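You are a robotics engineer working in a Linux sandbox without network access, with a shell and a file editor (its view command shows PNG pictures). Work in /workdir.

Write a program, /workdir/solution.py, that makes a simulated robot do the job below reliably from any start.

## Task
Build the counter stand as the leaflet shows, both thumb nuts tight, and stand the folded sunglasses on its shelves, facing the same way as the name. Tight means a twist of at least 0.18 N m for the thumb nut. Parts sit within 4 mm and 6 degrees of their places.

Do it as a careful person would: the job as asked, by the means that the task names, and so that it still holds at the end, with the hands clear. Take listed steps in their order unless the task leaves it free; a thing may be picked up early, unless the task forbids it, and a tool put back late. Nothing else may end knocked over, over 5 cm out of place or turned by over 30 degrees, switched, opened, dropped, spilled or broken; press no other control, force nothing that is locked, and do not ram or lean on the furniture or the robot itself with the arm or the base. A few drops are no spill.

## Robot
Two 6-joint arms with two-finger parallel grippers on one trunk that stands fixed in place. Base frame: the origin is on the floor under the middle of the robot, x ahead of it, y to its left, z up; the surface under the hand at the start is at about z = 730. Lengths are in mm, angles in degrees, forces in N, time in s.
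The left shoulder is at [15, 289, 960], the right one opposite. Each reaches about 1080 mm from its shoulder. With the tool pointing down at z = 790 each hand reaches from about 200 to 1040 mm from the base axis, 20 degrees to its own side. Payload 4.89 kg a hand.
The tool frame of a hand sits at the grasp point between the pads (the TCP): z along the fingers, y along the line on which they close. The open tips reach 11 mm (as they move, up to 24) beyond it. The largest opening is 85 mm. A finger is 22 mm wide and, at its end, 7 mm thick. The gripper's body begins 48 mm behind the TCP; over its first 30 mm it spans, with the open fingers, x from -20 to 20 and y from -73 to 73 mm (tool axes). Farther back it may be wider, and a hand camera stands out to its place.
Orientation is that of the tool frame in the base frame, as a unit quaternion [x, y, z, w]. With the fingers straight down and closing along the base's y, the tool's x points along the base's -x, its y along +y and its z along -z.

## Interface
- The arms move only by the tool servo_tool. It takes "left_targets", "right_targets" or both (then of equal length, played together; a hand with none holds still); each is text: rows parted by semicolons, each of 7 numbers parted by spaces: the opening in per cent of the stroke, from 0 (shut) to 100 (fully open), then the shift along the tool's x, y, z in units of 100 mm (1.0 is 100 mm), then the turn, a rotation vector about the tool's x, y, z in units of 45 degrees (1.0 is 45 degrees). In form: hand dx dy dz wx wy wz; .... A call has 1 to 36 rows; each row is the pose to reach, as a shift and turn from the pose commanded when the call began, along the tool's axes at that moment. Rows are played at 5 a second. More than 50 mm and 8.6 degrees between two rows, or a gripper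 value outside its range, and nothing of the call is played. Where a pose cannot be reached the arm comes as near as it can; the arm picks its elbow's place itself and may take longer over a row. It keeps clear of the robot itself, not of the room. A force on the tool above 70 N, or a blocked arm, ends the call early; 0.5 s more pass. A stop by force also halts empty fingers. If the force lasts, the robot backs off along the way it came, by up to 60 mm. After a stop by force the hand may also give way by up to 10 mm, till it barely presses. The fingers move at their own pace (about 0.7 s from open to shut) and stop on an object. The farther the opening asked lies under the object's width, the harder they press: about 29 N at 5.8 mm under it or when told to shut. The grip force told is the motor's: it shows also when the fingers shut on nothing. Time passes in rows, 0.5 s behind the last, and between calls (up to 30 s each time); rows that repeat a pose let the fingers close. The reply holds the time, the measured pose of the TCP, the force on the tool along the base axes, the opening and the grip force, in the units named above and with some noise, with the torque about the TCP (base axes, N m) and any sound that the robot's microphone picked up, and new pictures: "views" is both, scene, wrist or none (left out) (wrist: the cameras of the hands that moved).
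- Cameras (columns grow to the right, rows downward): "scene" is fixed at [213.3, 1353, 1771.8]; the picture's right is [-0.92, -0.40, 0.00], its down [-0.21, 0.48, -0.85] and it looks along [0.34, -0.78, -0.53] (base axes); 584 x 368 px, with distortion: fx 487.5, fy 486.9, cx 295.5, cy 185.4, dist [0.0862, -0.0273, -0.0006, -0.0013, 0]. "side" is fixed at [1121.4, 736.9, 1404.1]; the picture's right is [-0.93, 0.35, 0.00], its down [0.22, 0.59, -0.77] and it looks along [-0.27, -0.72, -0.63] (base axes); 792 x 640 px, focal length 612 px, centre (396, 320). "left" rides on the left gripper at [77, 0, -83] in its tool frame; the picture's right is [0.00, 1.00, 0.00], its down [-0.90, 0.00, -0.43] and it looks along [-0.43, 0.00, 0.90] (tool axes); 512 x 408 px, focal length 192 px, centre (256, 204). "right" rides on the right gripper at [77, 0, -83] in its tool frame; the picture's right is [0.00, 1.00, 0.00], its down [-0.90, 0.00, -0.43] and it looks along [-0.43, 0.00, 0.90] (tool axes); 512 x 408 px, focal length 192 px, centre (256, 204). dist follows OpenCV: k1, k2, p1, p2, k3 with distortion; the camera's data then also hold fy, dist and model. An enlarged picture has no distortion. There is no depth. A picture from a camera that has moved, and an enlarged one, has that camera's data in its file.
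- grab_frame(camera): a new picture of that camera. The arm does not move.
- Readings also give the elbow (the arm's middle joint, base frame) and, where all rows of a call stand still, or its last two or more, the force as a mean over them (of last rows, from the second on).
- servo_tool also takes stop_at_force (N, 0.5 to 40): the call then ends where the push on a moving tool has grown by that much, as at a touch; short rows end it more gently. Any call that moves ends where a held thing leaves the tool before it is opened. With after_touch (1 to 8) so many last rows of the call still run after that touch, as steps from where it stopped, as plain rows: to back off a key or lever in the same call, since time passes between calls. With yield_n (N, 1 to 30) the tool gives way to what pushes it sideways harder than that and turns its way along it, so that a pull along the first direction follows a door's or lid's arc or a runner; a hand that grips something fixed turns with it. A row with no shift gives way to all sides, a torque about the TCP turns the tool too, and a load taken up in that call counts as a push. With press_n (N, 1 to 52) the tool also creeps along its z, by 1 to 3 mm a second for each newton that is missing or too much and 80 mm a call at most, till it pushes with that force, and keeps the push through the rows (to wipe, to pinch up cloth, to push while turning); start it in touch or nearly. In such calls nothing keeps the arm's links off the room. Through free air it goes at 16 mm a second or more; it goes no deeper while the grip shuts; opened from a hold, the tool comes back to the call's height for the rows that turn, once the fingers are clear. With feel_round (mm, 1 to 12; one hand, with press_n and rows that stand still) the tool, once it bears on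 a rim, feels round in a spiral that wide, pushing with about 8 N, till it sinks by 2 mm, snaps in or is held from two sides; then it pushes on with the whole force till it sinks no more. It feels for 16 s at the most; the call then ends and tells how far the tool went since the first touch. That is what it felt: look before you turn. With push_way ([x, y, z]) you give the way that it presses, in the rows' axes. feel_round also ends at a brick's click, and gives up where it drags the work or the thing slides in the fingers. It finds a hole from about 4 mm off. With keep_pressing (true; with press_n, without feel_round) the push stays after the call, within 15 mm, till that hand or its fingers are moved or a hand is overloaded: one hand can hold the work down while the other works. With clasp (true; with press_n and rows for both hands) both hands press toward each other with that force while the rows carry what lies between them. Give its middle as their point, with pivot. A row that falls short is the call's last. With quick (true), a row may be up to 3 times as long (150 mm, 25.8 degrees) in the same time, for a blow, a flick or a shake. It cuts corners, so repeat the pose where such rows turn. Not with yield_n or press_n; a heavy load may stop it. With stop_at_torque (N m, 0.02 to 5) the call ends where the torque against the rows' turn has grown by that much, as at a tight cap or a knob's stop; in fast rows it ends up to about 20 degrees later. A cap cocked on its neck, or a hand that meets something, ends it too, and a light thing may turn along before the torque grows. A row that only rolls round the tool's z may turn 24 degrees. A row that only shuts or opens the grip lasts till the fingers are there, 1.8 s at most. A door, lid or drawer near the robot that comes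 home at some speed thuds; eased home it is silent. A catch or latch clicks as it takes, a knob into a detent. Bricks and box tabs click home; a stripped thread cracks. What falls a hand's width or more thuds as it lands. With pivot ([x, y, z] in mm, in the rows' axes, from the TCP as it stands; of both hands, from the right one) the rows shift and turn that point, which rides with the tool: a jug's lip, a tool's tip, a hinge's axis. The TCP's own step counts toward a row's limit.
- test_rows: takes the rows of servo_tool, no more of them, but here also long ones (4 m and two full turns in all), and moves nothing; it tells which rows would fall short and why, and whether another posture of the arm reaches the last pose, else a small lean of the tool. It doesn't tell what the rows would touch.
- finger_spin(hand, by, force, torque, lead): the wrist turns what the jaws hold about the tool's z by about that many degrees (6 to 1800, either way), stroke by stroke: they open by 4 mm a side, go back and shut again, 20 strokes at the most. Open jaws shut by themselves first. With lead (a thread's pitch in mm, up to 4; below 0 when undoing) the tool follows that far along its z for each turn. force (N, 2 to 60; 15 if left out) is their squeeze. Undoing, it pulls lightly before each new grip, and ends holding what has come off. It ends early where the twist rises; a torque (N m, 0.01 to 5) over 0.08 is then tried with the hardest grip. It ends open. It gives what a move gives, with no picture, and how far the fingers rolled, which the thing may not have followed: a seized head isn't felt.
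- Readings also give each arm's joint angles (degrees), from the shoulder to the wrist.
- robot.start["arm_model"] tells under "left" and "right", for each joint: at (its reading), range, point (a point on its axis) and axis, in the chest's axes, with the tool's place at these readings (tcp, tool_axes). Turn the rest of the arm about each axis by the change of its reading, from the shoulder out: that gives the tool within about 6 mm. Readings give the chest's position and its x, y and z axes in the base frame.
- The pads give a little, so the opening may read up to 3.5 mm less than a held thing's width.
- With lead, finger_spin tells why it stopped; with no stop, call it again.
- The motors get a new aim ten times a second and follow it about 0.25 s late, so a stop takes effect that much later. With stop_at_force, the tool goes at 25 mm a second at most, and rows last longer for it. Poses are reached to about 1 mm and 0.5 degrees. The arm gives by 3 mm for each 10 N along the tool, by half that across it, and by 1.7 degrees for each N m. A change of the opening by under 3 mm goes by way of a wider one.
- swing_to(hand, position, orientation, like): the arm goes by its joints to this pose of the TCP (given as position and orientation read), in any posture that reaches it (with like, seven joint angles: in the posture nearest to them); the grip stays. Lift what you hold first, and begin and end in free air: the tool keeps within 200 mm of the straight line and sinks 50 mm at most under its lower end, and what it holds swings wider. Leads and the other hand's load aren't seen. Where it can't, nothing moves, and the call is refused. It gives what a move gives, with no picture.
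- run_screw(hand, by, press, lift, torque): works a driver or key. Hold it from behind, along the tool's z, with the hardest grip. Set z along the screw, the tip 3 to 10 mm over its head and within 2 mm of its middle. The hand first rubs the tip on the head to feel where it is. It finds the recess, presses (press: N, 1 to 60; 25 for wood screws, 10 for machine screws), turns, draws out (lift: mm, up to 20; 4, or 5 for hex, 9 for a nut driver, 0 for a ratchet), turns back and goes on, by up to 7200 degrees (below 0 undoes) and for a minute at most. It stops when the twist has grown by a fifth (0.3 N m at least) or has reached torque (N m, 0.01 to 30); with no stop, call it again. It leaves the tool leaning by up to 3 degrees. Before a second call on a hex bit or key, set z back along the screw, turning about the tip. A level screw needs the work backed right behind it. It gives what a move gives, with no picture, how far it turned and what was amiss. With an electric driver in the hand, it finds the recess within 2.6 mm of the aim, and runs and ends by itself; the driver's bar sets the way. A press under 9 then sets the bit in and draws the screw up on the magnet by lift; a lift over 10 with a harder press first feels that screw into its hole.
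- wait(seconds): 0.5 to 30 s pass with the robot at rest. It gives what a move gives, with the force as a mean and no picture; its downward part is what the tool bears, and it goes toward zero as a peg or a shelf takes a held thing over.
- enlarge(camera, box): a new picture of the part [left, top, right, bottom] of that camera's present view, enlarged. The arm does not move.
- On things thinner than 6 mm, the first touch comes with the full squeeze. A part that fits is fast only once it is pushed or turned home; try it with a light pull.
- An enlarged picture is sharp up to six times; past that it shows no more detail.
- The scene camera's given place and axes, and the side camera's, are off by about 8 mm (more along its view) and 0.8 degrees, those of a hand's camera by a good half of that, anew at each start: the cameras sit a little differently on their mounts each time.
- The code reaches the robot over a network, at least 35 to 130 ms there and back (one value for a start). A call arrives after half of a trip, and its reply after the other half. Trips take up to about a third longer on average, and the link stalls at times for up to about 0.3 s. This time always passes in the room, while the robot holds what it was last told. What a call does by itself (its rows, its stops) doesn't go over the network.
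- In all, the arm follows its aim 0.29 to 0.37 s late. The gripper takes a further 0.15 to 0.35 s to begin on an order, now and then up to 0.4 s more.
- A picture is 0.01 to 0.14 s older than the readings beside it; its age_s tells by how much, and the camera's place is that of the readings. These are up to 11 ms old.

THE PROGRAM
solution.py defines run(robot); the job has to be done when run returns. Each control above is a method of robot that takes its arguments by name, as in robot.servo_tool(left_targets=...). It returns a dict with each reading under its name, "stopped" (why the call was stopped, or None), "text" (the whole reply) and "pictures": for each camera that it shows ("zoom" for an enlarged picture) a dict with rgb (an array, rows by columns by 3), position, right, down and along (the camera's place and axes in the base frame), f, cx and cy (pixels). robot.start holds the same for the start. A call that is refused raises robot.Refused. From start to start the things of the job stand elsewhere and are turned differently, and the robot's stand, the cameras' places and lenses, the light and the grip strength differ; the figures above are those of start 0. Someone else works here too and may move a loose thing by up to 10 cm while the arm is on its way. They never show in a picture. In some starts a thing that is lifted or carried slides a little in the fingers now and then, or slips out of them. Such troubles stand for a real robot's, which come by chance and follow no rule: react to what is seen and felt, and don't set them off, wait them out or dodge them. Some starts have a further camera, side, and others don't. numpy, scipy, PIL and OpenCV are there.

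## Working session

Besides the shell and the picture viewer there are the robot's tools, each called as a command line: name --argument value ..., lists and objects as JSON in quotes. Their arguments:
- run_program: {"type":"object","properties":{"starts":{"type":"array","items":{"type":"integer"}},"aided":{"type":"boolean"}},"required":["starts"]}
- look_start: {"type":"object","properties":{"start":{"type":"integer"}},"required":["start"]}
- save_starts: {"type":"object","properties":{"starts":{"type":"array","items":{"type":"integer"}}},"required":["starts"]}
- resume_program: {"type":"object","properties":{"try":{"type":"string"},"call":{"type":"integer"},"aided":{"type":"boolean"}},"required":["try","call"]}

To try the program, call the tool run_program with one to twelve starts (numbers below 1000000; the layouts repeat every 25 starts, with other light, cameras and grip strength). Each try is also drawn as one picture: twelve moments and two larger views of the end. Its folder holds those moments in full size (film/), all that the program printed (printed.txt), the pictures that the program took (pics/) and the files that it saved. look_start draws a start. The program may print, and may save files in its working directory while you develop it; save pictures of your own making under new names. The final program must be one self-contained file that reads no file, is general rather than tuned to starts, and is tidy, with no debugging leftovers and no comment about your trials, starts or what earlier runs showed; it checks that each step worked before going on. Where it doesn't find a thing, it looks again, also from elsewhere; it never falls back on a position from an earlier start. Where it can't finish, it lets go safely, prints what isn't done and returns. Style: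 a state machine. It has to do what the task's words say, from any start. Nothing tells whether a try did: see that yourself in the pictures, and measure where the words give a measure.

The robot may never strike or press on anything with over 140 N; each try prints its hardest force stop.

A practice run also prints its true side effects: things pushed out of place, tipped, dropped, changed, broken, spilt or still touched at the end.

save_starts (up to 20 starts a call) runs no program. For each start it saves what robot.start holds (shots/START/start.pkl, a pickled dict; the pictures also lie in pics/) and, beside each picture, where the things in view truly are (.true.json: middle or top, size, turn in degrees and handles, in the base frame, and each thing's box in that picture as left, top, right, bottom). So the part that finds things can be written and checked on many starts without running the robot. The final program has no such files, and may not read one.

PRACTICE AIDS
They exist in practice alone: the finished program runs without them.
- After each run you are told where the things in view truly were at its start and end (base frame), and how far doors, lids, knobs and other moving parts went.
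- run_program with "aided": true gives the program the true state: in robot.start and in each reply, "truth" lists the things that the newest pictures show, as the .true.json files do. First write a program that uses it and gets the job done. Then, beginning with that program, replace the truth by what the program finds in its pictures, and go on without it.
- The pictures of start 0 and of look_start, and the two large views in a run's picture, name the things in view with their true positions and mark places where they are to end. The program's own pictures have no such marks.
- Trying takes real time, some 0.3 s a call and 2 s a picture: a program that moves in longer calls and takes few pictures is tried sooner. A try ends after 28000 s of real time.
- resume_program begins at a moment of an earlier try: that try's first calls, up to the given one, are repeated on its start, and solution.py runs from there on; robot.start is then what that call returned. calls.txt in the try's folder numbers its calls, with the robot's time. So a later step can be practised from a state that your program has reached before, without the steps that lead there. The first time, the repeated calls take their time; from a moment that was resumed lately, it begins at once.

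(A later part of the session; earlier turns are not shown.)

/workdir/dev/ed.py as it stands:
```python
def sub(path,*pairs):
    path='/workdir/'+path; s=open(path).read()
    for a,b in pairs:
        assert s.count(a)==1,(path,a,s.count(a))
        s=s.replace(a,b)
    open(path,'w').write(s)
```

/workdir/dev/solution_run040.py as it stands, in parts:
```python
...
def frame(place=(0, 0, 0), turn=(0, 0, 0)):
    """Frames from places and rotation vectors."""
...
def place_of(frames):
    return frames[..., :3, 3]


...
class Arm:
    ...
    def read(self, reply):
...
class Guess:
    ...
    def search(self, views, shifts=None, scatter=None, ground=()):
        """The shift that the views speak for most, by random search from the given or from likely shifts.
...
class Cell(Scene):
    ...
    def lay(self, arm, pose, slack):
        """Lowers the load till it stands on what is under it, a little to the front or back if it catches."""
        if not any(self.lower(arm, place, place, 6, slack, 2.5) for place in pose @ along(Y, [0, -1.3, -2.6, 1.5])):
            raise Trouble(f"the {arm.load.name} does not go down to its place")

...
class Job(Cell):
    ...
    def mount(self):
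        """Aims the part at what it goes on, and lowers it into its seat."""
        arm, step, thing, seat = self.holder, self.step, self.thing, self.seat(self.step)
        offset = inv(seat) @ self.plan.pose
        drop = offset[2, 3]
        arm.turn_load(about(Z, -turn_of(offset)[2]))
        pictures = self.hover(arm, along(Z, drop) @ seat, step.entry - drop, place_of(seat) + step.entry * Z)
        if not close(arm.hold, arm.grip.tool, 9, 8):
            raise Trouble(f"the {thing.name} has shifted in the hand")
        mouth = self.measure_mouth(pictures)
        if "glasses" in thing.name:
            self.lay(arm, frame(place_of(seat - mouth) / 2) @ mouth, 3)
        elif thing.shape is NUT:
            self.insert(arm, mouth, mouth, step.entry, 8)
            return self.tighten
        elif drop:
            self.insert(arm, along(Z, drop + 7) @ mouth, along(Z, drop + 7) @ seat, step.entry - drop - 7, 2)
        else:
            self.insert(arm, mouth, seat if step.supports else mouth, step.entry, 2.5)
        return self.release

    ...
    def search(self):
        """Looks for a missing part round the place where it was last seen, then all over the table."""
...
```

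```bash
cd /workdir; python3 - <<'E'
import glob,re
for f in sorted(glob.glob('runs/036*/printed.txt')+glob.glob('runs/025*/printed.txt')+glob.glob('runs/023*/printed.txt')):
    L=open(f).read().split('\n')
    for i,l in enumerate(L):
        if 'MOUNT white' in l:
            pl=[x for x in L[i-3:i] if 'plan' in x]; blk=L[i+1:i+14]
            h=[x for x in blk if 'measure white' in x]; sh=[x for x in blk if 'measure shelf' in x]
            j=[k for k,x in enumerate(blk) if 'RELEASE' in x]
            rel=[x for x in blk[j[0]:] if 'measure white' in x] if j else []
            g=lambda x: re.sub(r'\s+',' ',x.split(' a',1)[1]).replace('shift ','') if ' a' in x else ''
            print(f[5:8],f[14:17],re.search(r'spot \((-?\d+)',pl[-1]).group(1) if pl else '', 'H',g(h[0]) if h else '','|| S yaw',re.findall(r'[-\d.]+',sh[0].split('|')[0])[-1] if sh else '','|| R',g(rel[0]) if rel else '')
E
```

```text
023 200 36 H 0.33 s1.25 [ 0.2 0.1 -1.1] [-0.5 0.3 -1.1] | true [-0.4 -1.3 -0.6] yaw 0 tilt 0 || S yaw -0.3 || R 0.47 s1.69 [-0.1 -1.3 0.3] [-0.2 0. -0.2] | true [ 0.3 -0.4 -1.7] yaw -0 tilt 1
023 202 36 H 0.40 s1.27 [-3.2 0.1 -0.3] [ 0.5 5.6 -0.5] | true [ 0.4 -0.7 -0.8] yaw -0 tilt 6 || S yaw 0. || R 0.45 s1.60 [ 0.2 -2.6 -0.1] [-0.6 -0.2 0.8] | true [-0.3 -0.6 -1.6] yaw 0 tilt 1
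023 204 36 H 0.24 s1.53 [ 6. -0.1 10.3] [-0.1 -7.4 0.1] | true [-0.4 -0.3 -0.6] yaw 0 tilt 8 || S yaw -0.6 || R 0.37 s1.70 [ 1. -2. -0.4] [-1. 0.4 0.1] | true [-0.4 -0.5 -1.2] yaw -0 tilt 1
023 204 36 H 0.21 s1.55 [ 1. 0.1 -0.5] [ 0.1 -0.2 -0.1] | true [ 0.1 -0.8 -0.4] yaw -0 tilt 1 || S yaw -0.6 || R 0.37 s1.70 [ 1. -2. -0.4] [-1. 0.4 0.1] | true [-0.4 -0.5 -1.2] yaw -0 tilt 1
023 205 36 H 0.28 s1.58 [ 2.1 0. -0.3] [ 1.7 -3.4 -0.6] | true [ 0.4 -0.7 -0.3] yaw -0 tilt 4 || S yaw 0. || R 0.31 s1.69 [ 0.7 -0.6 -0.4] [ 0.8 -0. 0.6] | true [-0.3 -0.6 -1.2] yaw -0 tilt 1
023 207 36 H 0.25 s1.53 [ 0.8 0. -0.4] [ 0.8 0. -0.5] | true [ 0. 0.1 -0.7] yaw 0 tilt 0 || S yaw 0.1 || R 0.28 s1.71 [-0.5 -1. -0.2] [0.5 0.4 0.5] | true [-0.1 0.4 -1.4] yaw 0 tilt 1
023 208 36 H 0.27 s1.55 [ 0.5 -0. 0.1] [-0.1 0.5 -0.6] | true [-0.5 0.1 -0.5] yaw 0 tilt 1 || S yaw 1.5 || R 0.41 s1.66 [-0.3 -3.3 -0.4] [-1.5 1.1 2.3] | true [ 0.6 -0. -1.1] yaw -0 tilt 1
023 209 36 H 0.42 s1.56 [ 0.6 -0.1 0.2] [1. 0.3 0.1] | true [-0.2 -0.3 -0.1] yaw -0 tilt 0 || S yaw -0.1 || R 0.54 s1.60 [-0. -0.5 -0.2] [ 0.6 -0.7 0. ] | true [ 0.5 -0.2 -1.2] yaw 0 tilt 1
023 211 36 H 0.21 s1.60 [ 1. -0.1 -0.2] [ 0.3 0.1 -0.6] | true [-0.2 0. -1.1] yaw -0 tilt 0 || S yaw 0.2 || R 0.31 s1.67 [-1.1 -1.5 0. ] [-0.2 -0. 1.2] | true [ 0. -0.6 -1.4] yaw 0 tilt 1
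023 212 36 H 0.19 s1.55 [0.7 0.1 0.3] [ 0.6 0.6 -0.6] | true [-0.5 0.5 0.1] yaw -0 tilt 0 || S yaw 1.7 || R 0.25 s1.65 [ 0.5 -1.7 -0.5] [0.1 1.4 2.4] | true [-0.1 -0.4 -0.8] yaw -0 tilt 1
023 214 0 H 0.28 s1.42 [ 0.4 -0.1 -0.7] [ 0.7 0.5 -0.1] | true [ 0.7 -0.7 -0.6] yaw 0 tilt 1 || S yaw 0.2 || R 0.41 s1.72 [ 0.4 -3.4 -0.4] [ 1.5 -0.2 1. ] | true [ 0.6 -0.6 -1.3] yaw 0 tilt 1
023 217 36 H 0.29 s1.40 [-0.5 0.3 0.1] [ 0. -0.4 -0.3] | true [-0.9 0.3 -0.4] yaw 0 tilt 1 || S yaw -0.3 || R 0.31 s1.74 [-0.5 -1.8 -0.4] [-0.9 -0.7 0.6] | true [ 0.2 -0.8 -1.1] yaw 0 tilt 1
023 218 36 H 0.25 s1.56 [ 0.1 -0.1 -0.2] [-0.7 -0.2 -0.3] | true [-0.6 0.4 -0.3] yaw -0 tilt 1 || S yaw -0. || R 0.26 s1.78 [ 0.1 -0.5 0.2] [1.3 0.3 0.6] | true [ 0.2 0.3 -1.6] yaw 0 tilt 1
025 312 36 H 0.20 s1.59 [ 0.4 -0. 0.1] [ 0.3 0.4 -0.7] | true [ 0.1 -0.3 0.2] yaw 0 tilt 0 || S yaw 2. || R 0.27 s1.68 [ 1. -2.4 -0.5] [-1.6 0.3 2.9] | true [ 0.4 -0. -1.2] yaw -1 tilt 1
025 313 36 H 0.10 s1.51 [-0.6 0.1 -0.1] [0.4 0.2 0. ] | true [-0.8 0. 0.3] yaw 0 tilt 1 || S yaw -0.7 || R 0.20 s1.67 [-0.5 -1. -1.3] [0.8 1.2 0.3] | true [-0.9 0.1 -0.1] yaw -0 tilt 1
025 314 36 H 0.31 s1.33 [ 0.5 0.2 -1.1] [ 0.9 0.6 -0. ] | true [ 0.2 -0.3 -0.2] yaw -0 tilt 1 || S yaw -0.2 || R 0.50 s1.68 [ 0.7 -2. -0.2] [ 1.1 -0.2 1. ] | true [ 0.7 -1. -1.4] yaw 0 tilt 1
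025 315 36 H 0.10 s1.58 [ 1.1 0.1 -0.3] [ 0.1 -0.4 -0.7] | true [-0.5 -0.7 -0.2] yaw -0 tilt 0 || S yaw 0.1 || R 0.24 s1.72 [-1. -1.3 0.1] [-0.1 -0.1 0.9] | true [ 0.1 -0.5 -1.5] yaw -0 tilt 1
025 316 54 H 0.20 s1.56 [ 1.1 -0.3 0. ] [-0.7 0.2 -0.6] | true [-0.7 -0.4 -0.6] yaw 0 tilt 0 || S yaw -0.3 || R 0.22 s1.77 [ 0.9 -3.2 0.5] [-0.7 0. 1.5] | true [ 1. 1.3 -2. ] yaw 0 tilt 1
025 317 36 H 0.25 s1.55 [-1.7 0. 0.2] [ 0.9 5. -0.5] | true [0.4 1. 0.1] yaw 0 tilt 6 || S yaw -0.8 || R 0.31 s1.70 [-0.6 -2.2 -0.3] [-0.2 -0.6 0.5] | true [-0. -0.3 -1.1] yaw 0 tilt 1
025 318 36 H 0.29 s1.58 [ 0.8 -0.1 0.1] [ 0.1 0.4 -0.3] | true [ 0.1 -0. 0.2] yaw 0 tilt 0 || S yaw 0. || R 0.35 s1.73 [-0.8 -2.8 -0.1] [-1.9 1.1 0.7] | true [ 1.1 0.4 -1.3] yaw 0 tilt 1
025 319 36 H 0.28 s1.54 [ 0.8 -0. -0.5] [ 0.5 -0.3 -0.6] | true [-0.1 0.5 -0.9] yaw 0 tilt 1 || S yaw -0.1 || R 0.34 s1.71 [-0.6 -1.6 -0. ] [0.4 0.4 0.5] | true [-0.5 -0.5 -1.5] yaw 0 tilt 1
025 320 36 H 0.22 s1.56 [ 0.2 -0.2 -0.2] [-0.4 0.2 -0.5] | true [-0.6 0.6 -0.7] yaw 0 tilt 0 || S yaw -0. || R 0.33 s1.73 [-0.8 -2.7 0.7] [-1.4 0.1 1. ] | true [ 0.5 0.2 -2.2] yaw -0 tilt 1
025 321 36 H 0.25 s1.51 [ 0.8 0. -0.3] [-0.1 -0.2 -0.6] | true [-0.3 0.5 -0.3] yaw -0 tilt 0 || S yaw 0.6 || R 0.25 s1.73 [ 0.4 -3.2 0.3] [-1.7 -0.1 1.9] | true [ 0.8 0.2 -1.7] yaw 0 tilt 1
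025 322 54 H 0.32 s1.51 [-1.7 0.3 0.4] [-0.3 -0.2 -1.1] | true [ 0.5 0.2 -0.1] yaw -0 tilt 1 || S yaw 0.4 || R 0.35 s1.68 [ 1.2 -1.8 -0.5] [-0.1 0.4 0.4] | true [-0.2 -0.1 -0.9] yaw 0 tilt 1
025 323 -54 H 0.41 s1.46 [-0.1 -0.6 -0.3] [-0.9 0.3 1.4] | true [ 0.2 0. -0.5] yaw 1 tilt 0 || S yaw -0. || R 0.49 s1.74 [-0.4 -2.8 -0.6] [ 0.4 -0.5 0.3] | true [ 0.3 0.2 -0.8] yaw -0 tilt 1
036 460 36 H 0.30 s1.57 [ 0.6 -0. -0.4] [-0.5 0.1 -0.6] | true [ 0.1 0.3 -0.3] yaw -0 tilt 1 || S yaw -0.2 || R 0.36 s1.69 [ 0.6 -3.5 -0. ] [-2.2 0.6 0.7] | true [ 0.2 -0. -1.2] yaw -0 tilt 1
036 500 36 H 0.24 s1.36 [-0.2 -0.1 -0.7] [-1.1 -0.6 -0.2] | true [-0.4 -0.8 -0.1] yaw 0 tilt 0 || S yaw -0.4 || R 0.43 s1.61 [-1.1 -1.1 -0.3] [ 1.4 -0.2 0.7] | true [ 0.6 -0.3 -1.2] yaw 0 tilt 1
036 501 36 H 0.32 s1.54 [-0.2 -0.1 -0.3] [-0.5 0.3 -0.7] | true [-0.2 -0.9 -0.4] yaw 0 tilt 1 || S yaw 1. || R 0.38 s1.64 [ 0. -1.5 -0.8] [1.9 0.5 1.8] | true [ 0.9 -0.4 -0.9] yaw -0 tilt 1
036 502 36 H 0.35 s1.29 [-0.7 -0. -0.6] [ 1. 3.3 -0.6] | true [ 0.4 -0.8 -0.1] yaw 0 tilt 3 || S yaw -1. || R 0.43 s1.60 [-1.2 -1. -0.6] [-0. -0.4 0.2] | true [-0.4 0.1 -1.1] yaw 0 tilt 1
036 503 36 H 0.28 s1.55 [ 1.2 -0. -0.1] [-0.4 0.2 -0.5] | true [ 0.1 -0.1 0.3] yaw 0 tilt 0 || S yaw -0. || R 0.34 s1.68 [ 1. -1.5 0.3] [-1.7 0. 1. ] | true [ 1.1 -0.8 -1.7] yaw -0 tilt 1
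036 504 36 H 0.17 s1.47 [ 0.4 -0. -0.5] [-0.9 -0.3 -0.2] | true [-0. -0.1 0.2] yaw 0 tilt 0 || S yaw -0.6 || R 0.33 s1.71 [-0.2 -1.9 -0.7] [1.5 0.3 0.5] | true [-0.4 -0.4 -0.8] yaw 0 tilt 1
036 505 36 H 0.28 s1.49 [1.2 0. 0.6] [ 1.5 0.7 -0.6] | true [ 0.1 -1. -0.2] yaw 0 tilt 0 || S yaw -0.1 || R 0.35 s1.67 [-0.8 -0.8 -0.5] [ 0.8 -0.4 0.2] | true [ 0.2 -0. -1.2] yaw 0 tilt 1
036 506 36 H 0.29 s1.47 [-0. 0.1 -1.1] [ 0.5 -0.3 -0.4] | true [-0.4 -0.2 -1.1] yaw 0 tilt 0 || S yaw -0.8 || R 0.28 s1.58 [-1.1 -3. -0.2] [-0.8 -0.1 0.2] | true [ 0.5 -0.4 -1.4] yaw 0 tilt 1
036 507 36 H 0.22 s1.55 [ 0.2 -0. -0.5] [ 0.2 0.2 -0.6] | true [-0.2 0.2 -1.3] yaw -0 tilt 0 || S yaw 0.3 || R 0.31 s1.72 [-0.8 -1.6 -0.3] [0.2 0.9 0.9] | true [ 0.5 0.2 -1.3] yaw -0 tilt 1
036 508 36 H 0.21 s1.58 [ 0.6 0. -0.1] [-0.1 0.2 -0.9] | true [-0.7 -0.2 -0.8] yaw 0 tilt 0 || S yaw 0.2 || R 0.24 s1.74 [-0.5 -3.7 1. ] [-1.5 0.2 0.9] | true [ 1.1 -0.4 -2.4] yaw 0 tilt 1
036 509 0 H 0.33 s1.33 [ 0.3 -0.4 -0.4] [1.8 0.9 0.3] | true [ 0.6 -0.2 -0.2] yaw -0 tilt 0 || S yaw 0. || R 0.45 s1.65 [-2.1 -4.1 -0.8] [ 1.9 -0.4 0.4] | true [ 0.7 -0.3 -0.8] yaw -0 tilt 1
036 510 36 H 0.21 s1.56 [ 0.1 -0.1 0.1] [ 0.4 0.1 -0.5] | true [0.5 0.4 0.2] yaw -0 tilt 0 || S yaw 0.1 || R 0.33 s1.70 [-0.5 -2. -1.4] [-0.3 0.8 0.8] | true [ 0.3 0.6 -0.1] yaw -0 tilt 1
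```

```bash
cd /workdir/dev; python3 - <<'E'
from ed import sub
sub('src/g_job.py',("self.lay(arm, frame(place_of(seat - mouth) / 2) @ mouth, 3)","self.lay(arm, frame(place_of(mouth - seat) / 2) @ seat, 3)"))
E
cd ..; ./build.sh; diff solution.py dev/solution_run040.py; python3 -c "import solution; print('ok')"; cp solution.py dev/solution_run042.py
```

```text
2217c2217
<             self.lay(arm, frame(place_of(mouth - seat) / 2) @ seat, 3)
---
>             self.lay(arm, frame(place_of(seat - mouth) / 2) @ mouth, 3)
ok
```

run_program --starts '[548,550,551,552,553,554,555,556,557,558,559,561]'

```text
start 548: the program ran to its end; ended at 1051 s after 615 calls; force stops 0; side effects: none; picture: runs/042_start548/film.png
truly, at the start (base frame, mm): concrete foot middle [833.0, -170.0, 748.0], turned -95.0 degrees; short maple post middle [767.0, 176.0, 787.0], turned -87.0 degrees; small shelf middle [692.0, -604.0, 740.0], turned 84.0 degrees; sample sunglasses middle [679.0, -42.0, 752.0], turned -122.0 degrees; long maple post middle [772.0, 86.0, 814.0], turned -87.0 degrees; small shelf middle [760.0, -449.0, 740.0], turned -14.0 degrees; sample sunglasses middle [710.0, -282.0, 751.0], turned -83.0 degrees; grooved upright middle [841.0, 180.0, 825.0], turned -87.0 degrees; grooved upright middle [847.0, 90.0, 825.0], turned 93.0 degrees; mirror panel middle [922.0, 140.0, 801.0], turned -87.0 degrees; name board middle [1044.0, -300.0, 746.0], turned 177.0 degrees; thumb nut middle [1002.0, -523.0, 738.0], turned 41.0 degrees; thumb nut middle [642.0, -252.0, 738.0], turned -82.0 degrees; orange sample sunglasses left temple middle [688.0, -44.0, 757.0], turned to 88.0 degrees (shut 88.0, open 0.0); white sample sunglasses left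 temple middle [718.0, -277.0, 756.0], turned to 88.0 degrees (shut 88.0, open 0.0); white sample sunglasses right temple middle [724.0, -284.0, 756.0], turned to 87.6 degrees (shut 88.0, open 0.0)
truly, at the end (base frame, mm): concrete foot middle [833.0, -170.0, 748.0], turned -95.0 degrees; short maple post middle [834.0, -81.0, 789.0], turned -5.0 degrees; small shelf middle [795.0, -255.0, 873.0], turned -95.0 degrees; sample sunglasses middle [791.0, -76.0, 835.0], turned -94.0 degrees; long maple post middle [817.0, -257.0, 816.0], turned 175.0 degrees; small shelf middle [813.0, -79.0, 818.0], turned -95.0 degrees; sample sunglasses middle [774.0, -252.0, 889.0], turned -95.0 degrees; grooved upright middle [886.0, -112.0, 827.0], turned -95.0 degrees; grooved upright middle [875.0, -236.0, 827.0], turned 85.0 degrees; mirror panel middle [880.0, -174.0, 831.0], turned -95.0 degrees; name board middle [881.0, -175.0, 920.0], turned -95.0 degrees; thumb nut middle [815.0, -256.0, 891.0], turned 161.0 degrees; thumb nut middle [833.0, -81.0, 836.0], turned -12.0 degrees; white sample sunglasses right temple middle [787.0, -258.0, 895.0], turned to 87.4 degrees (shut 88.0, open 0.0); white sample sunglasses left temple middle [783.0, -249.0, 894.0], turned to 88.0 degrees (shut 88.0, open 0.0)
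truly, parts that move: orange sample sunglasses left temple turns from 88 (shut) to 0 (open) degrees: 88 at the start, 88 to 88 on the way, 88 at the end; white sample sunglasses left temple turns from 88 (shut) to 0 (open) degrees: 88 at the start, 88 to 88 on the way, 88 at the end; white sample sunglasses right temple turns from 88 (shut) to 0 (open) degrees: 87.6 at the start, 87.4 to 87.7 on the way, 87.4 at the end; orange sample sunglasses right temple turns from 88 (shut) to 0 (open) degrees: 87.6 at the start, 87.6 to 88 on the way, 87.6 at the end
take: the nut is no longer between the fingers
The stand is built and the sunglasses stand on it.

start 550: the program ran to its end; ended at 1337 s after 729 calls; force stops 0; side effects: none; picture: runs/042_start550/film.png
truly, at the start (base frame, mm): concrete foot middle [832.0, -104.0, 748.0], turned 71.0 degrees; short maple post middle [733.0, 236.0, 787.0], turned -86.0 degrees; small shelf middle [760.0, -460.0, 740.0], turned 105.0 degrees; sample sunglasses middle [639.0, -13.0, 752.0], turned -98.0 degrees; long maple post middle [740.0, 146.0, 814.0], turned -86.0 degrees; small shelf middle [949.0, -441.0, 740.0], turned -92.0 degrees; sample sunglasses middle [677.0, -167.0, 751.0], turned -90.0 degrees; grooved upright middle [808.0, 241.0, 825.0], turned -86.0 degrees; grooved upright middle [815.0, 152.0, 825.0], turned 94.0 degrees; mirror panel middle [890.0, 202.0, 801.0], turned -86.0 degrees; name board middle [1116.0, -389.0, 746.0], turned -117.0 degrees; thumb nut middle [637.0, -238.0, 738.0], turned -61.0 degrees; thumb nut middle [654.0, -422.0, 738.0], turned -154.0 degrees; orange sample sunglasses left temple middle [648.0, -11.0, 757.0], turned to 88.0 degrees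 (shut 88.0, open 0.0); orange sample sunglasses right temple middle [652.0, -19.0, 757.0], turned to 87.6 degrees (shut 88.0, open 0.0); drilled block middle [808.0, 196.0, 743.0], turned -86.0 degrees
truly, at the end (base frame, mm): concrete foot middle [832.0, -104.0, 748.0], turned 71.0 degrees; short maple post middle [810.0, -189.0, 789.0], turned 161.0 degrees; small shelf middle [831.0, -196.0, 818.0], turned 71.0 degrees; sample sunglasses middle [851.0, -203.0, 835.0], turned 72.0 degrees; long maple post middle [868.0, -23.0, 816.0], turned -109.0 degrees; small shelf middle [889.0, -30.0, 873.0], turned 71.0 degrees; sample sunglasses middle [908.0, -38.0, 889.0], turned 72.0 degrees; grooved upright middle [807.0, -30.0, 827.0], turned -109.0 degrees; grooved upright middle [767.0, -147.0, 827.0], turned 71.0 degrees; mirror panel middle [786.0, -89.0, 831.0], turned -109.0 degrees; name board middle [786.0, -89.0, 920.0], turned 71.0 degrees; thumb nut middle [812.0, -190.0, 836.0], turned -166.0 degrees; thumb nut middle [870.0, -23.0, 891.0], turned -162.0 degrees
truly, parts that move: orange sample sunglasses left temple turns from 88 (shut) to 0 (open) degrees: 88 at the start, 88 to 88 on the way, 88 at the end; orange sample sunglasses right temple turns from 88 (shut) to 0 (open) degrees: 87.6 at the start, 87.6 to 88 on the way, 87.6 at the end; white sample sunglasses right temple turns from 88 (shut) to 0 (open) degrees: 87.6 at the start, 87.6 to 88 on the way, 87.6 at the end; white sample sunglasses left temple turns from 88 (shut) to 0 (open) degrees: 88 at the start, 88 to 88 on the way, 88 at the end
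mount: the nut slipped out of the hand
mount: the nut slipped out of the hand
take: the nut is no longer between the fingers
The stand is built and the sunglasses stand on it.

start 551: the program ran to its end; ended at 1063 s after 599 calls; force stops 0; side effects: none; picture: runs/042_start551/film.png
truly, at the start (base frame, mm): concrete foot middle [877.0, -65.0, 748.0], turned 96.0 degrees; short maple post middle [796.0, 369.0, 787.0], turned -79.0 degrees; small shelf middle [752.0, -398.0, 740.0], turned -131.0 degrees; sample sunglasses middle [643.0, 37.0, 752.0], turned -86.0 degrees; long maple post middle [813.0, 281.0, 814.0], turned -79.0 degrees; small shelf middle [946.0, -379.0, 740.0], turned 67.0 degrees; sample sunglasses middle [686.0, -95.0, 751.0], turned -87.0 degrees; grooved upright middle [870.0, 383.0, 825.0], turned -79.0 degrees; grooved upright middle [886.0, 295.0, 825.0], turned 101.0 degrees; mirror panel middle [955.0, 353.0, 801.0], turned -79.0 degrees; name board middle [1092.0, -254.0, 746.0], turned -130.0 degrees; thumb nut middle [750.0, 61.0, 738.0], turned -53.0 degrees; thumb nut middle [703.0, -214.0, 738.0], turned -103.0 degrees; white sample sunglasses right temple middle [700.0, -99.0, 756.0], turned to 87.6 degrees (shut 88.0, open 0.0); white sample sunglasses left temple middle [694.0, -91.0, 756.0], turned to 88.0 degrees (shut 88.0, open 0.0); orange sample sunglasses right temple middle [658.0, 35.0, 757.0], turned to 87.6 degrees (shut 88.0, open 0.0)
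truly, at the end (base frame, mm): concrete foot middle [877.0, -65.0, 748.0], turned 96.0 degrees; short maple post middle [893.0, -152.0, 789.0], turned 6.0 degrees; small shelf middle [897.0, 26.0, 873.0], turned 96.0 degrees; sample sunglasses middle [936.0, -148.0, 835.0], turned 98.0 degrees; long maple post middle [875.0, 23.0, 816.0], turned -174.0 degrees; small shelf middle [915.0, -149.0, 818.0], turned 96.0 degrees; sample sunglasses middle [917.0, 29.0, 889.0], turned 97.0 degrees; grooved upright middle [822.0, -8.0, 827.0], turned -84.0 degrees; grooved upright middle [836.0, -132.0, 827.0], turned 96.0 degrees; mirror panel middle [829.0, -71.0, 831.0], turned -84.0 degrees; name board middle [829.0, -70.0, 920.0], turned 96.0 degrees; thumb nut middle [877.0, 23.0, 891.0], turned -96.0 degrees; thumb nut middle [895.0, -151.0, 836.0], turned -123.0 degrees
truly, parts that move: white sample sunglasses right temple turns from 88 (shut) to 0 (open) degrees: 87.6 at the start, 87.6 to 88 on the way, 87.6 at the end; white sample sunglasses left temple turns from 88 (shut) to 0 (open) degrees: 88 at the start, 88 to 88 on the way, 88 at the end; orange sample sunglasses right temple turns from 88 (shut) to 0 (open) degrees: 87.6 at the start, 87.6 to 88 on the way, 87.6 at the end; orange sample sunglasses left temple turns from 88 (shut) to 0 (open) degrees: 88 at the start, 88 to 88 on the way, 88 at the end
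take: the board is no longer between the fingers
The stand is built and the sunglasses stand on it.

start 552: the program ran to its end; ended at 1213 s after 614 calls; force stops 0; side effects: none; picture: runs/042_start552/film.png
truly, at the start (base frame, mm): concrete foot middle [830.0, -75.0, 748.0], turned 107.0 degrees; short maple post middle [677.0, 256.0, 787.0], turned -66.0 degrees; small shelf middle [757.0, -516.0, 740.0], turned -43.0 degrees; sample sunglasses middle [631.0, -69.0, 752.0], turned -88.0 degrees; long maple post middle [713.0, 173.0, 814.0], turned -66.0 degrees; small shelf middle [897.0, -380.0, 740.0], turned -89.0 degrees; sample sunglasses middle [669.0, -244.0, 751.0], turned -84.0 degrees; grooved upright middle [746.0, 286.0, 825.0], turned -66.0 degrees; grooved upright middle [782.0, 203.0, 825.0], turned 114.0 degrees; mirror panel middle [836.0, 276.0, 801.0], turned -66.0 degrees; name board middle [1067.0, -334.0, 746.0], turned -157.0 degrees; thumb nut middle [816.0, -345.0, 738.0], turned 69.0 degrees; thumb nut middle [729.0, -334.0, 738.0], turned 173.0 degrees; white sample sunglasses right temple middle [684.0, -247.0, 756.0], turned to 87.6 degrees (shut 88.0, open 0.0); white sample sunglasses left temple middle [678.0, -239.0, 756.0], turned to 88.0 degrees (shut 88.0, open 0.0)
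truly, at the end (base frame, mm): concrete foot middle [830.0, -75.0, 748.0], turned 107.0 degrees; short maple post middle [862.0, -157.0, 789.0], turned 17.0 degrees; small shelf middle [833.0, 17.0, 873.0], turned 106.0 degrees; sample sunglasses middle [1003.0, -165.0, 733.0], turned 37.0 degrees; long maple post middle [812.0, 11.0, 816.0], turned 107.0 degrees; small shelf middle [882.0, -151.0, 818.0], turned 106.0 degrees; sample sunglasses middle [669.0, -244.0, 751.0], turned -84.0 degrees; grooved upright middle [801.0, -148.0, 827.0], turned 107.0 degrees; grooved upright middle [766.0, -29.0, 827.0], turned -73.0 degrees; mirror panel middle [784.0, -90.0, 831.0], turned -73.0 degrees; name board middle [784.0, -88.0, 920.0], turned 107.0 degrees; thumb nut middle [863.0, -157.0, 836.0], turned 90.0 degrees; thumb nut middle [814.0, 12.0, 891.0], turned -58.0 degrees
truly, parts that move: white sample sunglasses right temple turns from 88 (shut) to 0 (open) degrees: 87.6 at the start, 87.6 to 87.6 on the way, 87.6 at the end; white sample sunglasses left temple turns from 88 (shut) to 0 (open) degrees: 88 at the start, 88 to 88 on the way, 88 at the end; orange sample sunglasses left temple turns from 88 (shut) to 0 (open) degrees: 88 at the start, 88 to 88 on the way, 88 at the end; orange sample sunglasses right temple turns from 88 (shut) to 0 (open) degrees: 87.6 at the start, 87.6 to 88 on the way, 87.6 at the end
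take: the shelf slipped out of the hand
mount: the orange glasses slipped out of the hand
the orange glasses is out of reach where it was seen
the orange glasses is out of reach where it was seen
Not done: orange glasses, white glasses

start 553: the program ran to its end; ended at 1090 s after 613 calls; force stops 0; side effects: none; picture: runs/042_start553/film.png
truly, at the start (base frame, mm): concrete foot middle [852.0, -107.0, 748.0], turned -90.0 degrees; short maple post middle [779.0, 290.0, 787.0], turned -95.0 degrees; small shelf middle [761.0, -425.0, 740.0], turned -175.0 degrees; sample sunglasses middle [703.0, -25.0, 752.0], turned -104.0 degrees; long maple post middle [770.0, 200.0, 814.0], turned -95.0 degrees; small shelf middle [1024.0, -129.0, 740.0], turned 39.0 degrees; sample sunglasses middle [665.0, -204.0, 751.0], turned -121.0 degrees; grooved upright middle [853.0, 283.0, 825.0], turned -95.0 degrees; grooved upright middle [845.0, 193.0, 825.0], turned 85.0 degrees; mirror panel middle [927.0, 231.0, 801.0], turned -95.0 degrees; name board middle [1049.0, -285.0, 746.0], turned 4.0 degrees; thumb nut middle [745.0, -242.0, 738.0], turned 127.0 degrees; thumb nut middle [841.0, -333.0, 738.0], turned -108.0 degrees; white sample sunglasses right temple middle [675.0, -214.0, 756.0], turned to 87.6 degrees (shut 88.0, open 0.0); white sample sunglasses left temple middle [674.0, -205.0, 756.0], turned to 88.0 degrees (shut 88.0, open 0.0); orange sample sunglasses left temple middle [713.0, -24.0, 757.0], turned to 88.0 degrees (shut 88.0, open 0.0)
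truly, at the end (base frame, mm): concrete foot middle [852.0, -107.0, 748.0], turned -90.0 degrees; short maple post middle [845.0, -19.0, 789.0], turned -180.0 degrees; small shelf middle [823.0, -19.0, 818.0], turned -90.0 degrees; sample sunglasses middle [801.0, -19.0, 835.0], turned -89.0 degrees; long maple post middle [845.0, -194.0, 816.0], turned 0.0 degrees; small shelf middle [823.0, -194.0, 873.0], turned -90.0 degrees; sample sunglasses middle [802.0, -194.0, 889.0], turned -88.0 degrees; grooved upright middle [900.0, -45.0, 827.0], turned -90.0 degrees; grooved upright middle [900.0, -169.0, 827.0], turned 90.0 degrees; mirror panel middle [900.0, -106.0, 831.0], turned -90.0 degrees; name board middle [900.0, -106.0, 920.0], turned -90.0 degrees; thumb nut middle [843.0, -194.0, 891.0], turned 110.0 degrees; thumb nut middle [843.0, -19.0, 836.0], turned -133.0 degrees
truly, parts that move: white sample sunglasses right temple turns from 88 (shut) to 0 (open) degrees: 87.6 at the start, 87.6 to 88 on the way, 87.6 at the end; white sample sunglasses left temple turns from 88 (shut) to 0 (open) degrees: 88 at the start, 88 to 88 on the way, 88 at the end; orange sample sunglasses left temple turns from 88 (shut) to 0 (open) degrees: 88 at the start, 88 to 88 on the way, 88 at the end; orange sample sunglasses right temple turns from 88 (shut) to 0 (open) degrees: 87.6 at the start, 87.6 to 88 on the way, 87.6 at the end
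The stand is built and the sunglasses stand on it.

start 554: the program ran to its end; ended at 1399 s after 756 calls; force stops 0; side effects: none; picture: runs/042_start554/film.png
truly, at the start (base frame, mm): concrete foot middle [882.0, -177.0, 748.0], turned -2.0 degrees; short maple post middle [767.0, 251.0, 787.0], turned -98.0 degrees; small shelf middle [783.0, -370.0, 740.0], turned -82.0 degrees; sample sunglasses middle [631.0, -112.0, 752.0], turned -88.0 degrees; long maple post middle [754.0, 162.0, 814.0], turned -98.0 degrees; small shelf middle [944.0, -425.0, 740.0], turned -109.0 degrees; sample sunglasses middle [683.0, -198.0, 751.0], turned -89.0 degrees; grooved upright middle [841.0, 241.0, 825.0], turned -98.0 degrees; grooved upright middle [829.0, 151.0, 825.0], turned 82.0 degrees; mirror panel middle [913.0, 185.0, 801.0], turned -98.0 degrees; name board middle [1100.0, -356.0, 746.0], turned 126.0 degrees; thumb nut middle [707.0, -498.0, 738.0], turned -26.0 degrees; thumb nut middle [663.0, -327.0, 738.0], turned -103.0 degrees; white sample sunglasses right temple middle [698.0, -202.0, 756.0], turned to 87.6 degrees (shut 88.0, open 0.0); white sample sunglasses left temple middle [692.0, -194.0, 756.0], turned to 88.0 degrees (shut 88.0, open 0.0); orange sample sunglasses left temple middle [640.0, -108.0, 757.0], turned to 88.0 degrees (shut 88.0, open 0.0)
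truly, at the end (base frame, mm): concrete foot middle [882.0, -177.0, 748.0], turned -2.0 degrees; short maple post middle [794.0, -181.0, 789.0], turned -92.0 degrees; small shelf middle [793.0, -203.0, 818.0], turned -2.0 degrees; sample sunglasses middle [793.0, -224.0, 835.0], turned -1.0 degrees; long maple post middle [970.0, -188.0, 816.0], turned -92.0 degrees; small shelf middle [969.0, -210.0, 873.0], turned -3.0 degrees; sample sunglasses middle [969.0, -231.0, 889.0], turned -1.0 degrees; grooved upright middle [822.0, -127.0, 827.0], turned -2.0 degrees; grooved upright middle [946.0, -131.0, 827.0], turned 178.0 degrees; mirror panel middle [883.0, -129.0, 831.0], turned -2.0 degrees; name board middle [883.0, -129.0, 920.0], turned -2.0 degrees; thumb nut middle [970.0, -190.0, 891.0], turned 161.0 degrees; thumb nut middle [794.0, -182.0, 836.0], turned 113.0 degrees
truly, parts that move: white sample sunglasses right temple turns from 88 (shut) to 0 (open) degrees: 87.6 at the start, 87.6 to 88 on the way, 87.6 at the end; white sample sunglasses left temple turns from 88 (shut) to 0 (open) degrees: 88 at the start, 88 to 88 on the way, 88 at the end; orange sample sunglasses left temple turns from 88 (shut) to 0 (open) degrees: 88 at the start, 88 to 88 on the way, 88 at the end; orange sample sunglasses right temple turns from 88 (shut) to 0 (open) degrees: 87.6 at the start, 87.6 to 88 on the way, 87.6 at the end
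take: the nut is no longer between the fingers
The stand is built and the sunglasses stand on it.

start 555: the program ran to its end; ended at 1054 s after 601 calls; force stops 0; side effects: none; picture: runs/042_start555/film.png
truly, at the start (base frame, mm): concrete foot middle [851.0, -104.0, 748.0], turned -91.0 degrees; short maple post middle [755.0, 228.0, 787.0], turned -88.0 degrees; small shelf middle [775.0, -359.0, 740.0], turned -8.0 degrees; sample sunglasses middle [637.0, -70.0, 752.0], turned -77.0 degrees; long maple post middle [759.0, 138.0, 814.0], turned -88.0 degrees; small shelf middle [1060.0, -248.0, 740.0], turned -176.0 degrees; sample sunglasses middle [660.0, -223.0, 751.0], turned -114.0 degrees; grooved upright middle [830.0, 232.0, 825.0], turned -88.0 degrees; grooved upright middle [834.0, 142.0, 825.0], turned 92.0 degrees; mirror panel middle [910.0, 190.0, 801.0], turned -88.0 degrees; name board middle [1041.0, -467.0, 746.0], turned -68.0 degrees; thumb nut middle [651.0, -468.0, 738.0], turned 11.0 degrees; thumb nut middle [746.0, -159.0, 738.0], turned 174.0 degrees; white sample sunglasses right temple middle [671.0, -233.0, 756.0], turned to 87.6 degrees (shut 88.0, open 0.0); white sample sunglasses left temple middle [670.0, -223.0, 756.0], turned to 88.0 degrees (shut 88.0, open 0.0); orange sample sunglasses left temple middle [644.0, -64.0, 757.0], turned to 88.0 degrees (shut 88.0, open 0.0)
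truly, at the end (base frame, mm): concrete foot middle [851.0, -104.0, 748.0], turned -91.0 degrees; short maple post middle [846.0, -15.0, 789.0], turned -91.0 degrees; small shelf middle [825.0, -15.0, 818.0], turned -91.0 degrees; sample sunglasses middle [804.0, -13.0, 835.0], turned -90.0 degrees; long maple post middle [842.0, -191.0, 816.0], turned 179.0 degrees; small shelf middle [819.0, -191.0, 873.0], turned -91.0 degrees; sample sunglasses middle [800.0, -191.0, 889.0], turned -90.0 degrees; grooved upright middle [900.0, -43.0, 827.0], turned -91.0 degrees; grooved upright middle [898.0, -167.0, 827.0], turned 89.0 degrees; mirror panel middle [898.0, -105.0, 831.0], turned -91.0 degrees; name board middle [899.0, -104.0, 920.0], turned -91.0 degrees; thumb nut middle [845.0, -15.0, 836.0], turned -55.0 degrees; thumb nut middle [840.0, -191.0, 891.0], turned 167.0 degrees
truly, parts that move: white sample sunglasses right temple turns from 88 (shut) to 0 (open) degrees: 87.6 at the start, 87.6 to 88 on the way, 87.6 at the end; white sample sunglasses left temple turns from 88 (shut) to 0 (open) degrees: 88 at the start, 88 to 88 on the way, 88 at the end; orange sample sunglasses left temple turns from 88 (shut) to 0 (open) degrees: 88 at the start, 88 to 88 on the way, 88 at the end; orange sample sunglasses right temple turns from 88 (shut) to 0 (open) degrees: 87.6 at the start, 87.6 to 88 on the way, 87.6 at the end
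The stand is built and the sunglasses stand on it.

start 556: the program ran to its end; ended at 1000 s after 578 calls; force stops 0; side effects: none; picture: runs/042_start556/film.png
truly, at the start (base frame, mm): concrete foot middle [882.0, -125.0, 748.0], turned -100.0 degrees; short maple post middle [677.0, 276.0, 787.0], turned -93.0 degrees; small shelf middle [774.0, -444.0, 740.0], turned -76.0 degrees; sample sunglasses middle [724.0, 43.0, 752.0], turned -61.0 degrees; long maple post middle [673.0, 186.0, 814.0], turned -93.0 degrees; small shelf middle [897.0, -429.0, 740.0], turned -94.0 degrees; sample sunglasses middle [731.0, -262.0, 751.0], turned -97.0 degrees; grooved upright middle [752.0, 273.0, 825.0], turned -93.0 degrees; grooved upright middle [748.0, 183.0, 825.0], turned 87.0 degrees; mirror panel middle [828.0, 224.0, 801.0], turned -93.0 degrees; name board middle [1038.0, -437.0, 746.0], turned -9.0 degrees; thumb nut middle [733.0, -147.0, 738.0], turned -175.0 degrees; thumb nut middle [642.0, -173.0, 738.0], turned 157.0 degrees; drilled block middle [747.0, 228.0, 743.0], turned -93.0 degrees; white sample sunglasses right temple middle [745.0, -268.0, 756.0], turned to 87.6 degrees (shut 88.0, open 0.0); white sample sunglasses left temple middle [741.0, -259.0, 756.0], turned to 88.0 degrees (shut 88.0, open 0.0)
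truly, at the end (base frame, mm): concrete foot middle [882.0, -125.0, 748.0], turned -100.0 degrees; short maple post middle [890.0, -37.0, 789.0], turned -10.0 degrees; small shelf middle [868.0, -33.0, 818.0], turned -100.0 degrees; sample sunglasses middle [848.0, -29.0, 835.0], turned -99.0 degrees; long maple post middle [859.0, -210.0, 816.0], turned -100.0 degrees; small shelf middle [838.0, -206.0, 873.0], turned -100.0 degrees; sample sunglasses middle [819.0, -203.0, 889.0], turned -99.0 degrees; grooved upright middle [939.0, -72.0, 827.0], turned -100.0 degrees; grooved upright middle [918.0, -194.0, 827.0], turned 80.0 degrees; mirror panel middle [929.0, -132.0, 831.0], turned -100.0 degrees; name board middle [928.0, -132.0, 920.0], turned -100.0 degrees; thumb nut middle [858.0, -209.0, 891.0], turned -20.0 degrees; thumb nut middle [888.0, -37.0, 836.0], turned -166.0 degrees
truly, parts that move: white sample sunglasses right temple turns from 88 (shut) to 0 (open) degrees: 87.6 at the start, 87.6 to 88 on the way, 87.6 at the end; white sample sunglasses left temple turns from 88 (shut) to 0 (open) degrees: 88 at the start, 88 to 88 on the way, 88 at the end; orange sample sunglasses right temple turns from 88 (shut) to 0 (open) degrees: 87.6 at the start, 87.6 to 88 on the way, 87.6 at the end; orange sample sunglasses left temple turns from 88 (shut) to 0 (open) degrees: 88 at the start, 88 to 88 on the way, 88 at the end
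The stand is built and the sunglasses stand on it.

start 557: the program ran to its end; ended at 1057 s after 625 calls; force stops 0; side effects: none; picture: runs/042_start557/film.png
truly, at the start (base frame, mm): concrete foot middle [839.0, -2.0, 748.0], turned -94.0 degrees; short maple post middle [807.0, 344.0, 787.0], turned -76.0 degrees; small shelf middle [739.0, -355.0, 740.0], turned 112.0 degrees; sample sunglasses middle [703.0, 115.0, 752.0], turned -110.0 degrees; long maple post middle [828.0, 257.0, 814.0], turned -76.0 degrees; small shelf middle [932.0, -380.0, 740.0], turned -76.0 degrees; sample sunglasses middle [663.0, -91.0, 751.0], turned -70.0 degrees; grooved upright middle [880.0, 362.0, 825.0], turned -76.0 degrees; grooved upright middle [901.0, 275.0, 825.0], turned 104.0 degrees; mirror panel middle [966.0, 337.0, 801.0], turned -76.0 degrees; name board middle [1065.0, -163.0, 746.0], turned 73.0 degrees; thumb nut middle [793.0, -212.0, 738.0], turned -115.0 degrees; thumb nut middle [740.0, -482.0, 738.0], turned -160.0 degrees; white sample sunglasses right temple middle [678.0, -90.0, 756.0], turned to 87.6 degrees (shut 88.0, open 0.0); orange sample sunglasses left temple middle [713.0, 116.0, 757.0], turned to 88.0 degrees (shut 88.0, open 0.0); white sample sunglasses left temple middle [670.0, -85.0, 756.0], turned to 88.0 degrees (shut 88.0, open 0.0)
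truly, at the end (base frame, mm): concrete foot middle [839.0, -2.0, 748.0], turned -94.0 degrees; short maple post middle [838.0, 86.0, 789.0], turned -94.0 degrees; small shelf middle [804.0, -88.0, 873.0], turned -94.0 degrees; sample sunglasses middle [794.0, 88.0, 835.0], turned -92.0 degrees; long maple post middle [826.0, -89.0, 816.0], turned -94.0 degrees; small shelf middle [816.0, 88.0, 818.0], turned -94.0 degrees; sample sunglasses middle [783.0, -87.0, 889.0], turned -92.0 degrees; grooved upright middle [891.0, 57.0, 827.0], turned -94.0 degrees; grooved upright middle [883.0, -67.0, 827.0], turned 87.0 degrees; mirror panel middle [888.0, -4.0, 831.0], turned -94.0 degrees; name board middle [887.0, -5.0, 920.0], turned -94.0 degrees; thumb nut middle [836.0, 87.0, 836.0], turned 172.0 degrees; thumb nut middle [824.0, -89.0, 891.0], turned 128.0 degrees
truly, parts that move: white sample sunglasses right temple turns from 88 (shut) to 0 (open) degrees: 87.6 at the start, 87.6 to 88 on the way, 87.6 at the end; orange sample sunglasses left temple turns from 88 (shut) to 0 (open) degrees: 88 at the start, 88 to 88 on the way, 88 at the end; white sample sunglasses left temple turns from 88 (shut) to 0 (open) degrees: 88 at the start, 88 to 88 on the way, 88 at the end; orange sample sunglasses right temple turns from 88 (shut) to 0 (open) degrees: 87.6 at the start, 87.6 to 88 on the way, 87.6 at the end
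The stand is built and the sunglasses stand on it.

start 558: the program ran to its end; ended at 1061 s after 627 calls; force stops 0; side effects: none; picture: runs/042_start558/film.png
truly, at the start (base frame, mm): concrete foot middle [848.0, -50.0, 748.0], turned -90.0 degrees; short maple post middle [738.0, 279.0, 787.0], turned -95.0 degrees; small shelf middle [778.0, -412.0, 740.0], turned 69.0 degrees; sample sunglasses middle [706.0, 23.0, 752.0], turned -79.0 degrees; long maple post middle [730.0, 189.0, 814.0], turned -95.0 degrees; small shelf middle [944.0, -342.0, 740.0], turned 66.0 degrees; sample sunglasses middle [649.0, -166.0, 751.0], turned -110.0 degrees; grooved upright middle [812.0, 273.0, 825.0], turned -95.0 degrees; grooved upright middle [805.0, 183.0, 825.0], turned 85.0 degrees; mirror panel middle [887.0, 221.0, 801.0], turned -95.0 degrees; name board middle [1031.0, -134.0, 746.0], turned 23.0 degrees; thumb nut middle [741.0, -92.0, 738.0], turned 70.0 degrees; thumb nut middle [731.0, -259.0, 738.0], turned 134.0 degrees; drilled block middle [806.0, 228.0, 743.0], turned -95.0 degrees; orange sample sunglasses left temple middle [714.0, 29.0, 757.0], turned to 88.0 degrees (shut 88.0, open 0.0); orange sample sunglasses right temple middle [721.0, 22.0, 757.0], turned to 87.6 degrees (shut 88.0, open 0.0)
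truly, at the end (base frame, mm): concrete foot middle [848.0, -50.0, 748.0], turned -90.0 degrees; short maple post middle [841.0, 38.0, 789.0], turned -90.0 degrees; small shelf middle [820.0, 38.0, 818.0], turned -90.0 degrees; sample sunglasses middle [798.0, 38.0, 835.0], turned -90.0 degrees; long maple post middle [840.0, -138.0, 816.0], turned -90.0 degrees; small shelf middle [818.0, -138.0, 873.0], turned -90.0 degrees; sample sunglasses middle [798.0, -138.0, 889.0], turned -90.0 degrees; grooved upright middle [896.0, 12.0, 827.0], turned -90.0 degrees; grooved upright middle [896.0, -112.0, 827.0], turned 90.0 degrees; mirror panel middle [896.0, -51.0, 831.0], turned -90.0 degrees; name board middle [895.0, -49.0, 920.0], turned -90.0 degrees; thumb nut middle [838.0, -138.0, 891.0], turned 80.0 degrees; thumb nut middle [840.0, 38.0, 836.0], turned 91.0 degrees
truly, parts that move: orange sample sunglasses left temple turns from 88 (shut) to 0 (open) degrees: 88 at the start, 88 to 88 on the way, 88 at the end; orange sample sunglasses right temple turns from 88 (shut) to 0 (open) degrees: 87.6 at the start, 87.6 to 88 on the way, 87.6 at the end; white sample sunglasses right temple turns from 88 (shut) to 0 (open) degrees: 87.6 at the start, 87.6 to 88 on the way, 87.6 at the end; white sample sunglasses left temple turns from 88 (shut) to 0 (open) degrees: 88 at the start, 88 to 88 on the way, 88 at the end
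take: the nut is no longer between the fingers
The stand is built and the sunglasses stand on it.

start 559: the program ran to its end; ended at 1190 s after 672 calls; force stops 0; side effects: none; picture: runs/042_start559/film.png
truly, at the start (base frame, mm): concrete foot middle [852.0, -65.0, 748.0], turned 91.0 degrees; short maple post middle [767.0, 265.0, 787.0], turned -75.0 degrees; small shelf middle [873.0, -409.0, 740.0], turned -37.0 degrees; sample sunglasses middle [710.0, 33.0, 752.0], turned -83.0 degrees; long maple post middle [790.0, 178.0, 814.0], turned -75.0 degrees; small shelf middle [1023.0, -221.0, 740.0], turned 174.0 degrees; sample sunglasses middle [686.0, -263.0, 751.0], turned -87.0 degrees; grooved upright middle [840.0, 285.0, 825.0], turned -75.0 degrees; grooved upright middle [863.0, 198.0, 825.0], turned 105.0 degrees; mirror panel middle [927.0, 261.0, 801.0], turned -75.0 degrees; name board middle [1049.0, -80.0, 746.0], turned -92.0 degrees; thumb nut middle [652.0, -428.0, 738.0], turned -132.0 degrees; thumb nut middle [744.0, -205.0, 738.0], turned 153.0 degrees; white sample sunglasses left temple middle [694.0, -259.0, 756.0], turned to 88.0 degrees (shut 88.0, open 0.0); white sample sunglasses right temple middle [700.0, -266.0, 756.0], turned to 87.6 degrees (shut 88.0, open 0.0); orange sample sunglasses left temple middle [718.0, 38.0, 757.0], turned to 88.0 degrees (shut 88.0, open 0.0)
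truly, at the end (base frame, mm): concrete foot middle [852.0, -65.0, 748.0], turned 91.0 degrees; short maple post middle [859.0, -153.0, 789.0], turned 1.0 degrees; small shelf middle [881.0, -153.0, 818.0], turned 91.0 degrees; sample sunglasses middle [902.0, -153.0, 835.0], turned 92.0 degrees; long maple post middle [858.0, 23.0, 816.0], turned -179.0 degrees; small shelf middle [880.0, 23.0, 873.0], turned 90.0 degrees; sample sunglasses middle [902.0, 24.0, 889.0], turned 91.0 degrees; grooved upright middle [803.0, -4.0, 827.0], turned -90.0 degrees; grooved upright middle [804.0, -127.0, 827.0], turned 90.0 degrees; mirror panel middle [804.0, -66.0, 831.0], turned -89.0 degrees; name board middle [804.0, -65.0, 920.0], turned 90.0 degrees; thumb nut middle [860.0, 23.0, 891.0], turned -53.0 degrees; thumb nut middle [861.0, -153.0, 836.0], turned 113.0 degrees
truly, parts that move: white sample sunglasses left temple turns from 88 (shut) to 0 (open) degrees: 88 at the start, 88 to 88 on the way, 88 at the end; white sample sunglasses right temple turns from 88 (shut) to 0 (open) degrees: 87.6 at the start, 87.6 to 88 on the way, 87.6 at the end; orange sample sunglasses left temple turns from 88 (shut) to 0 (open) degrees: 88 at the start, 88 to 88 on the way, 88 at the end; orange sample sunglasses right temple turns from 88 (shut) to 0 (open) degrees: 87.6 at the start, 87.6 to 88 on the way, 87.6 at the end
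take: the shelf is no longer between the fingers
The stand is built and the sunglasses stand on it.

start 561: the program ran to its end; ended at 1159 s after 666 calls; force stops 0; side effects: none; picture: runs/042_start561/film.png
truly, at the start (base frame, mm): concrete foot middle [812.0, -32.0, 748.0], turned -83.0 degrees; short maple post middle [687.0, 379.0, 787.0], turned -105.0 degrees; small shelf middle [849.0, -434.0, 740.0], turned 8.0 degrees; sample sunglasses middle [646.0, 100.0, 752.0], turned -93.0 degrees; long maple post middle [664.0, 292.0, 814.0], turned -105.0 degrees; small shelf middle [1049.0, -76.0, 740.0], turned -138.0 degrees; sample sunglasses middle [692.0, -139.0, 751.0], turned -100.0 degrees; grooved upright middle [760.0, 361.0, 825.0], turned -105.0 degrees; grooved upright middle [737.0, 273.0, 825.0], turned 75.0 degrees; mirror panel middle [824.0, 297.0, 801.0], turned -105.0 degrees; name board middle [984.0, -288.0, 746.0], turned 8.0 degrees; thumb nut middle [630.0, -72.0, 738.0], turned -176.0 degrees; thumb nut middle [642.0, -304.0, 738.0], turned 52.0 degrees; orange sample sunglasses left temple middle [655.0, 103.0, 757.0], turned to 88.0 degrees (shut 88.0, open 0.0); orange sample sunglasses right temple middle [660.0, 95.0, 757.0], turned to 87.6 degrees (shut 88.0, open 0.0); drilled block middle [745.0, 318.0, 743.0], turned -105.0 degrees
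truly, at the end (base frame, mm): concrete foot middle [812.0, -32.0, 748.0], turned -83.0 degrees; short maple post middle [794.0, 54.0, 789.0], turned -83.0 degrees; small shelf middle [773.0, 52.0, 818.0], turned -84.0 degrees; sample sunglasses middle [752.0, 50.0, 835.0], turned -83.0 degrees; long maple post middle [814.0, -120.0, 816.0], turned -83.0 degrees; small shelf middle [792.0, -123.0, 873.0], turned -84.0 degrees; sample sunglasses middle [772.0, -126.0, 889.0], turned -83.0 degrees; grooved upright middle [852.0, 35.0, 827.0], turned -83.0 degrees; grooved upright middle [866.0, -88.0, 827.0], turned 97.0 degrees; mirror panel middle [859.0, -28.0, 831.0], turned 97.0 degrees; name board middle [859.0, -27.0, 920.0], turned -83.0 degrees; thumb nut middle [793.0, 54.0, 836.0], turned -118.0 degrees; thumb nut middle [812.0, -121.0, 891.0], turned 29.0 degrees
truly, parts that move: orange sample sunglasses left temple turns from 88 (shut) to 0 (open) degrees: 88 at the start, 88 to 88 on the way, 88 at the end; orange sample sunglasses right temple turns from 88 (shut) to 0 (open) degrees: 87.6 at the start, 87.6 to 88 on the way, 87.6 at the end; white sample sunglasses right temple turns from 88 (shut) to 0 (open) degrees: 87.6 at the start, 87.6 to 88 on the way, 87.6 at the end; white sample sunglasses left temple turns from 88 (shut) to 0 (open) degrees: 88 at the start, 88 to 88 on the way, 88 at the end
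mount: the long post has shifted in the hand
take: the nut is no longer between the fingers
mount: the nut slipped out of the hand
The stand is built and the sunglasses stand on it.
```

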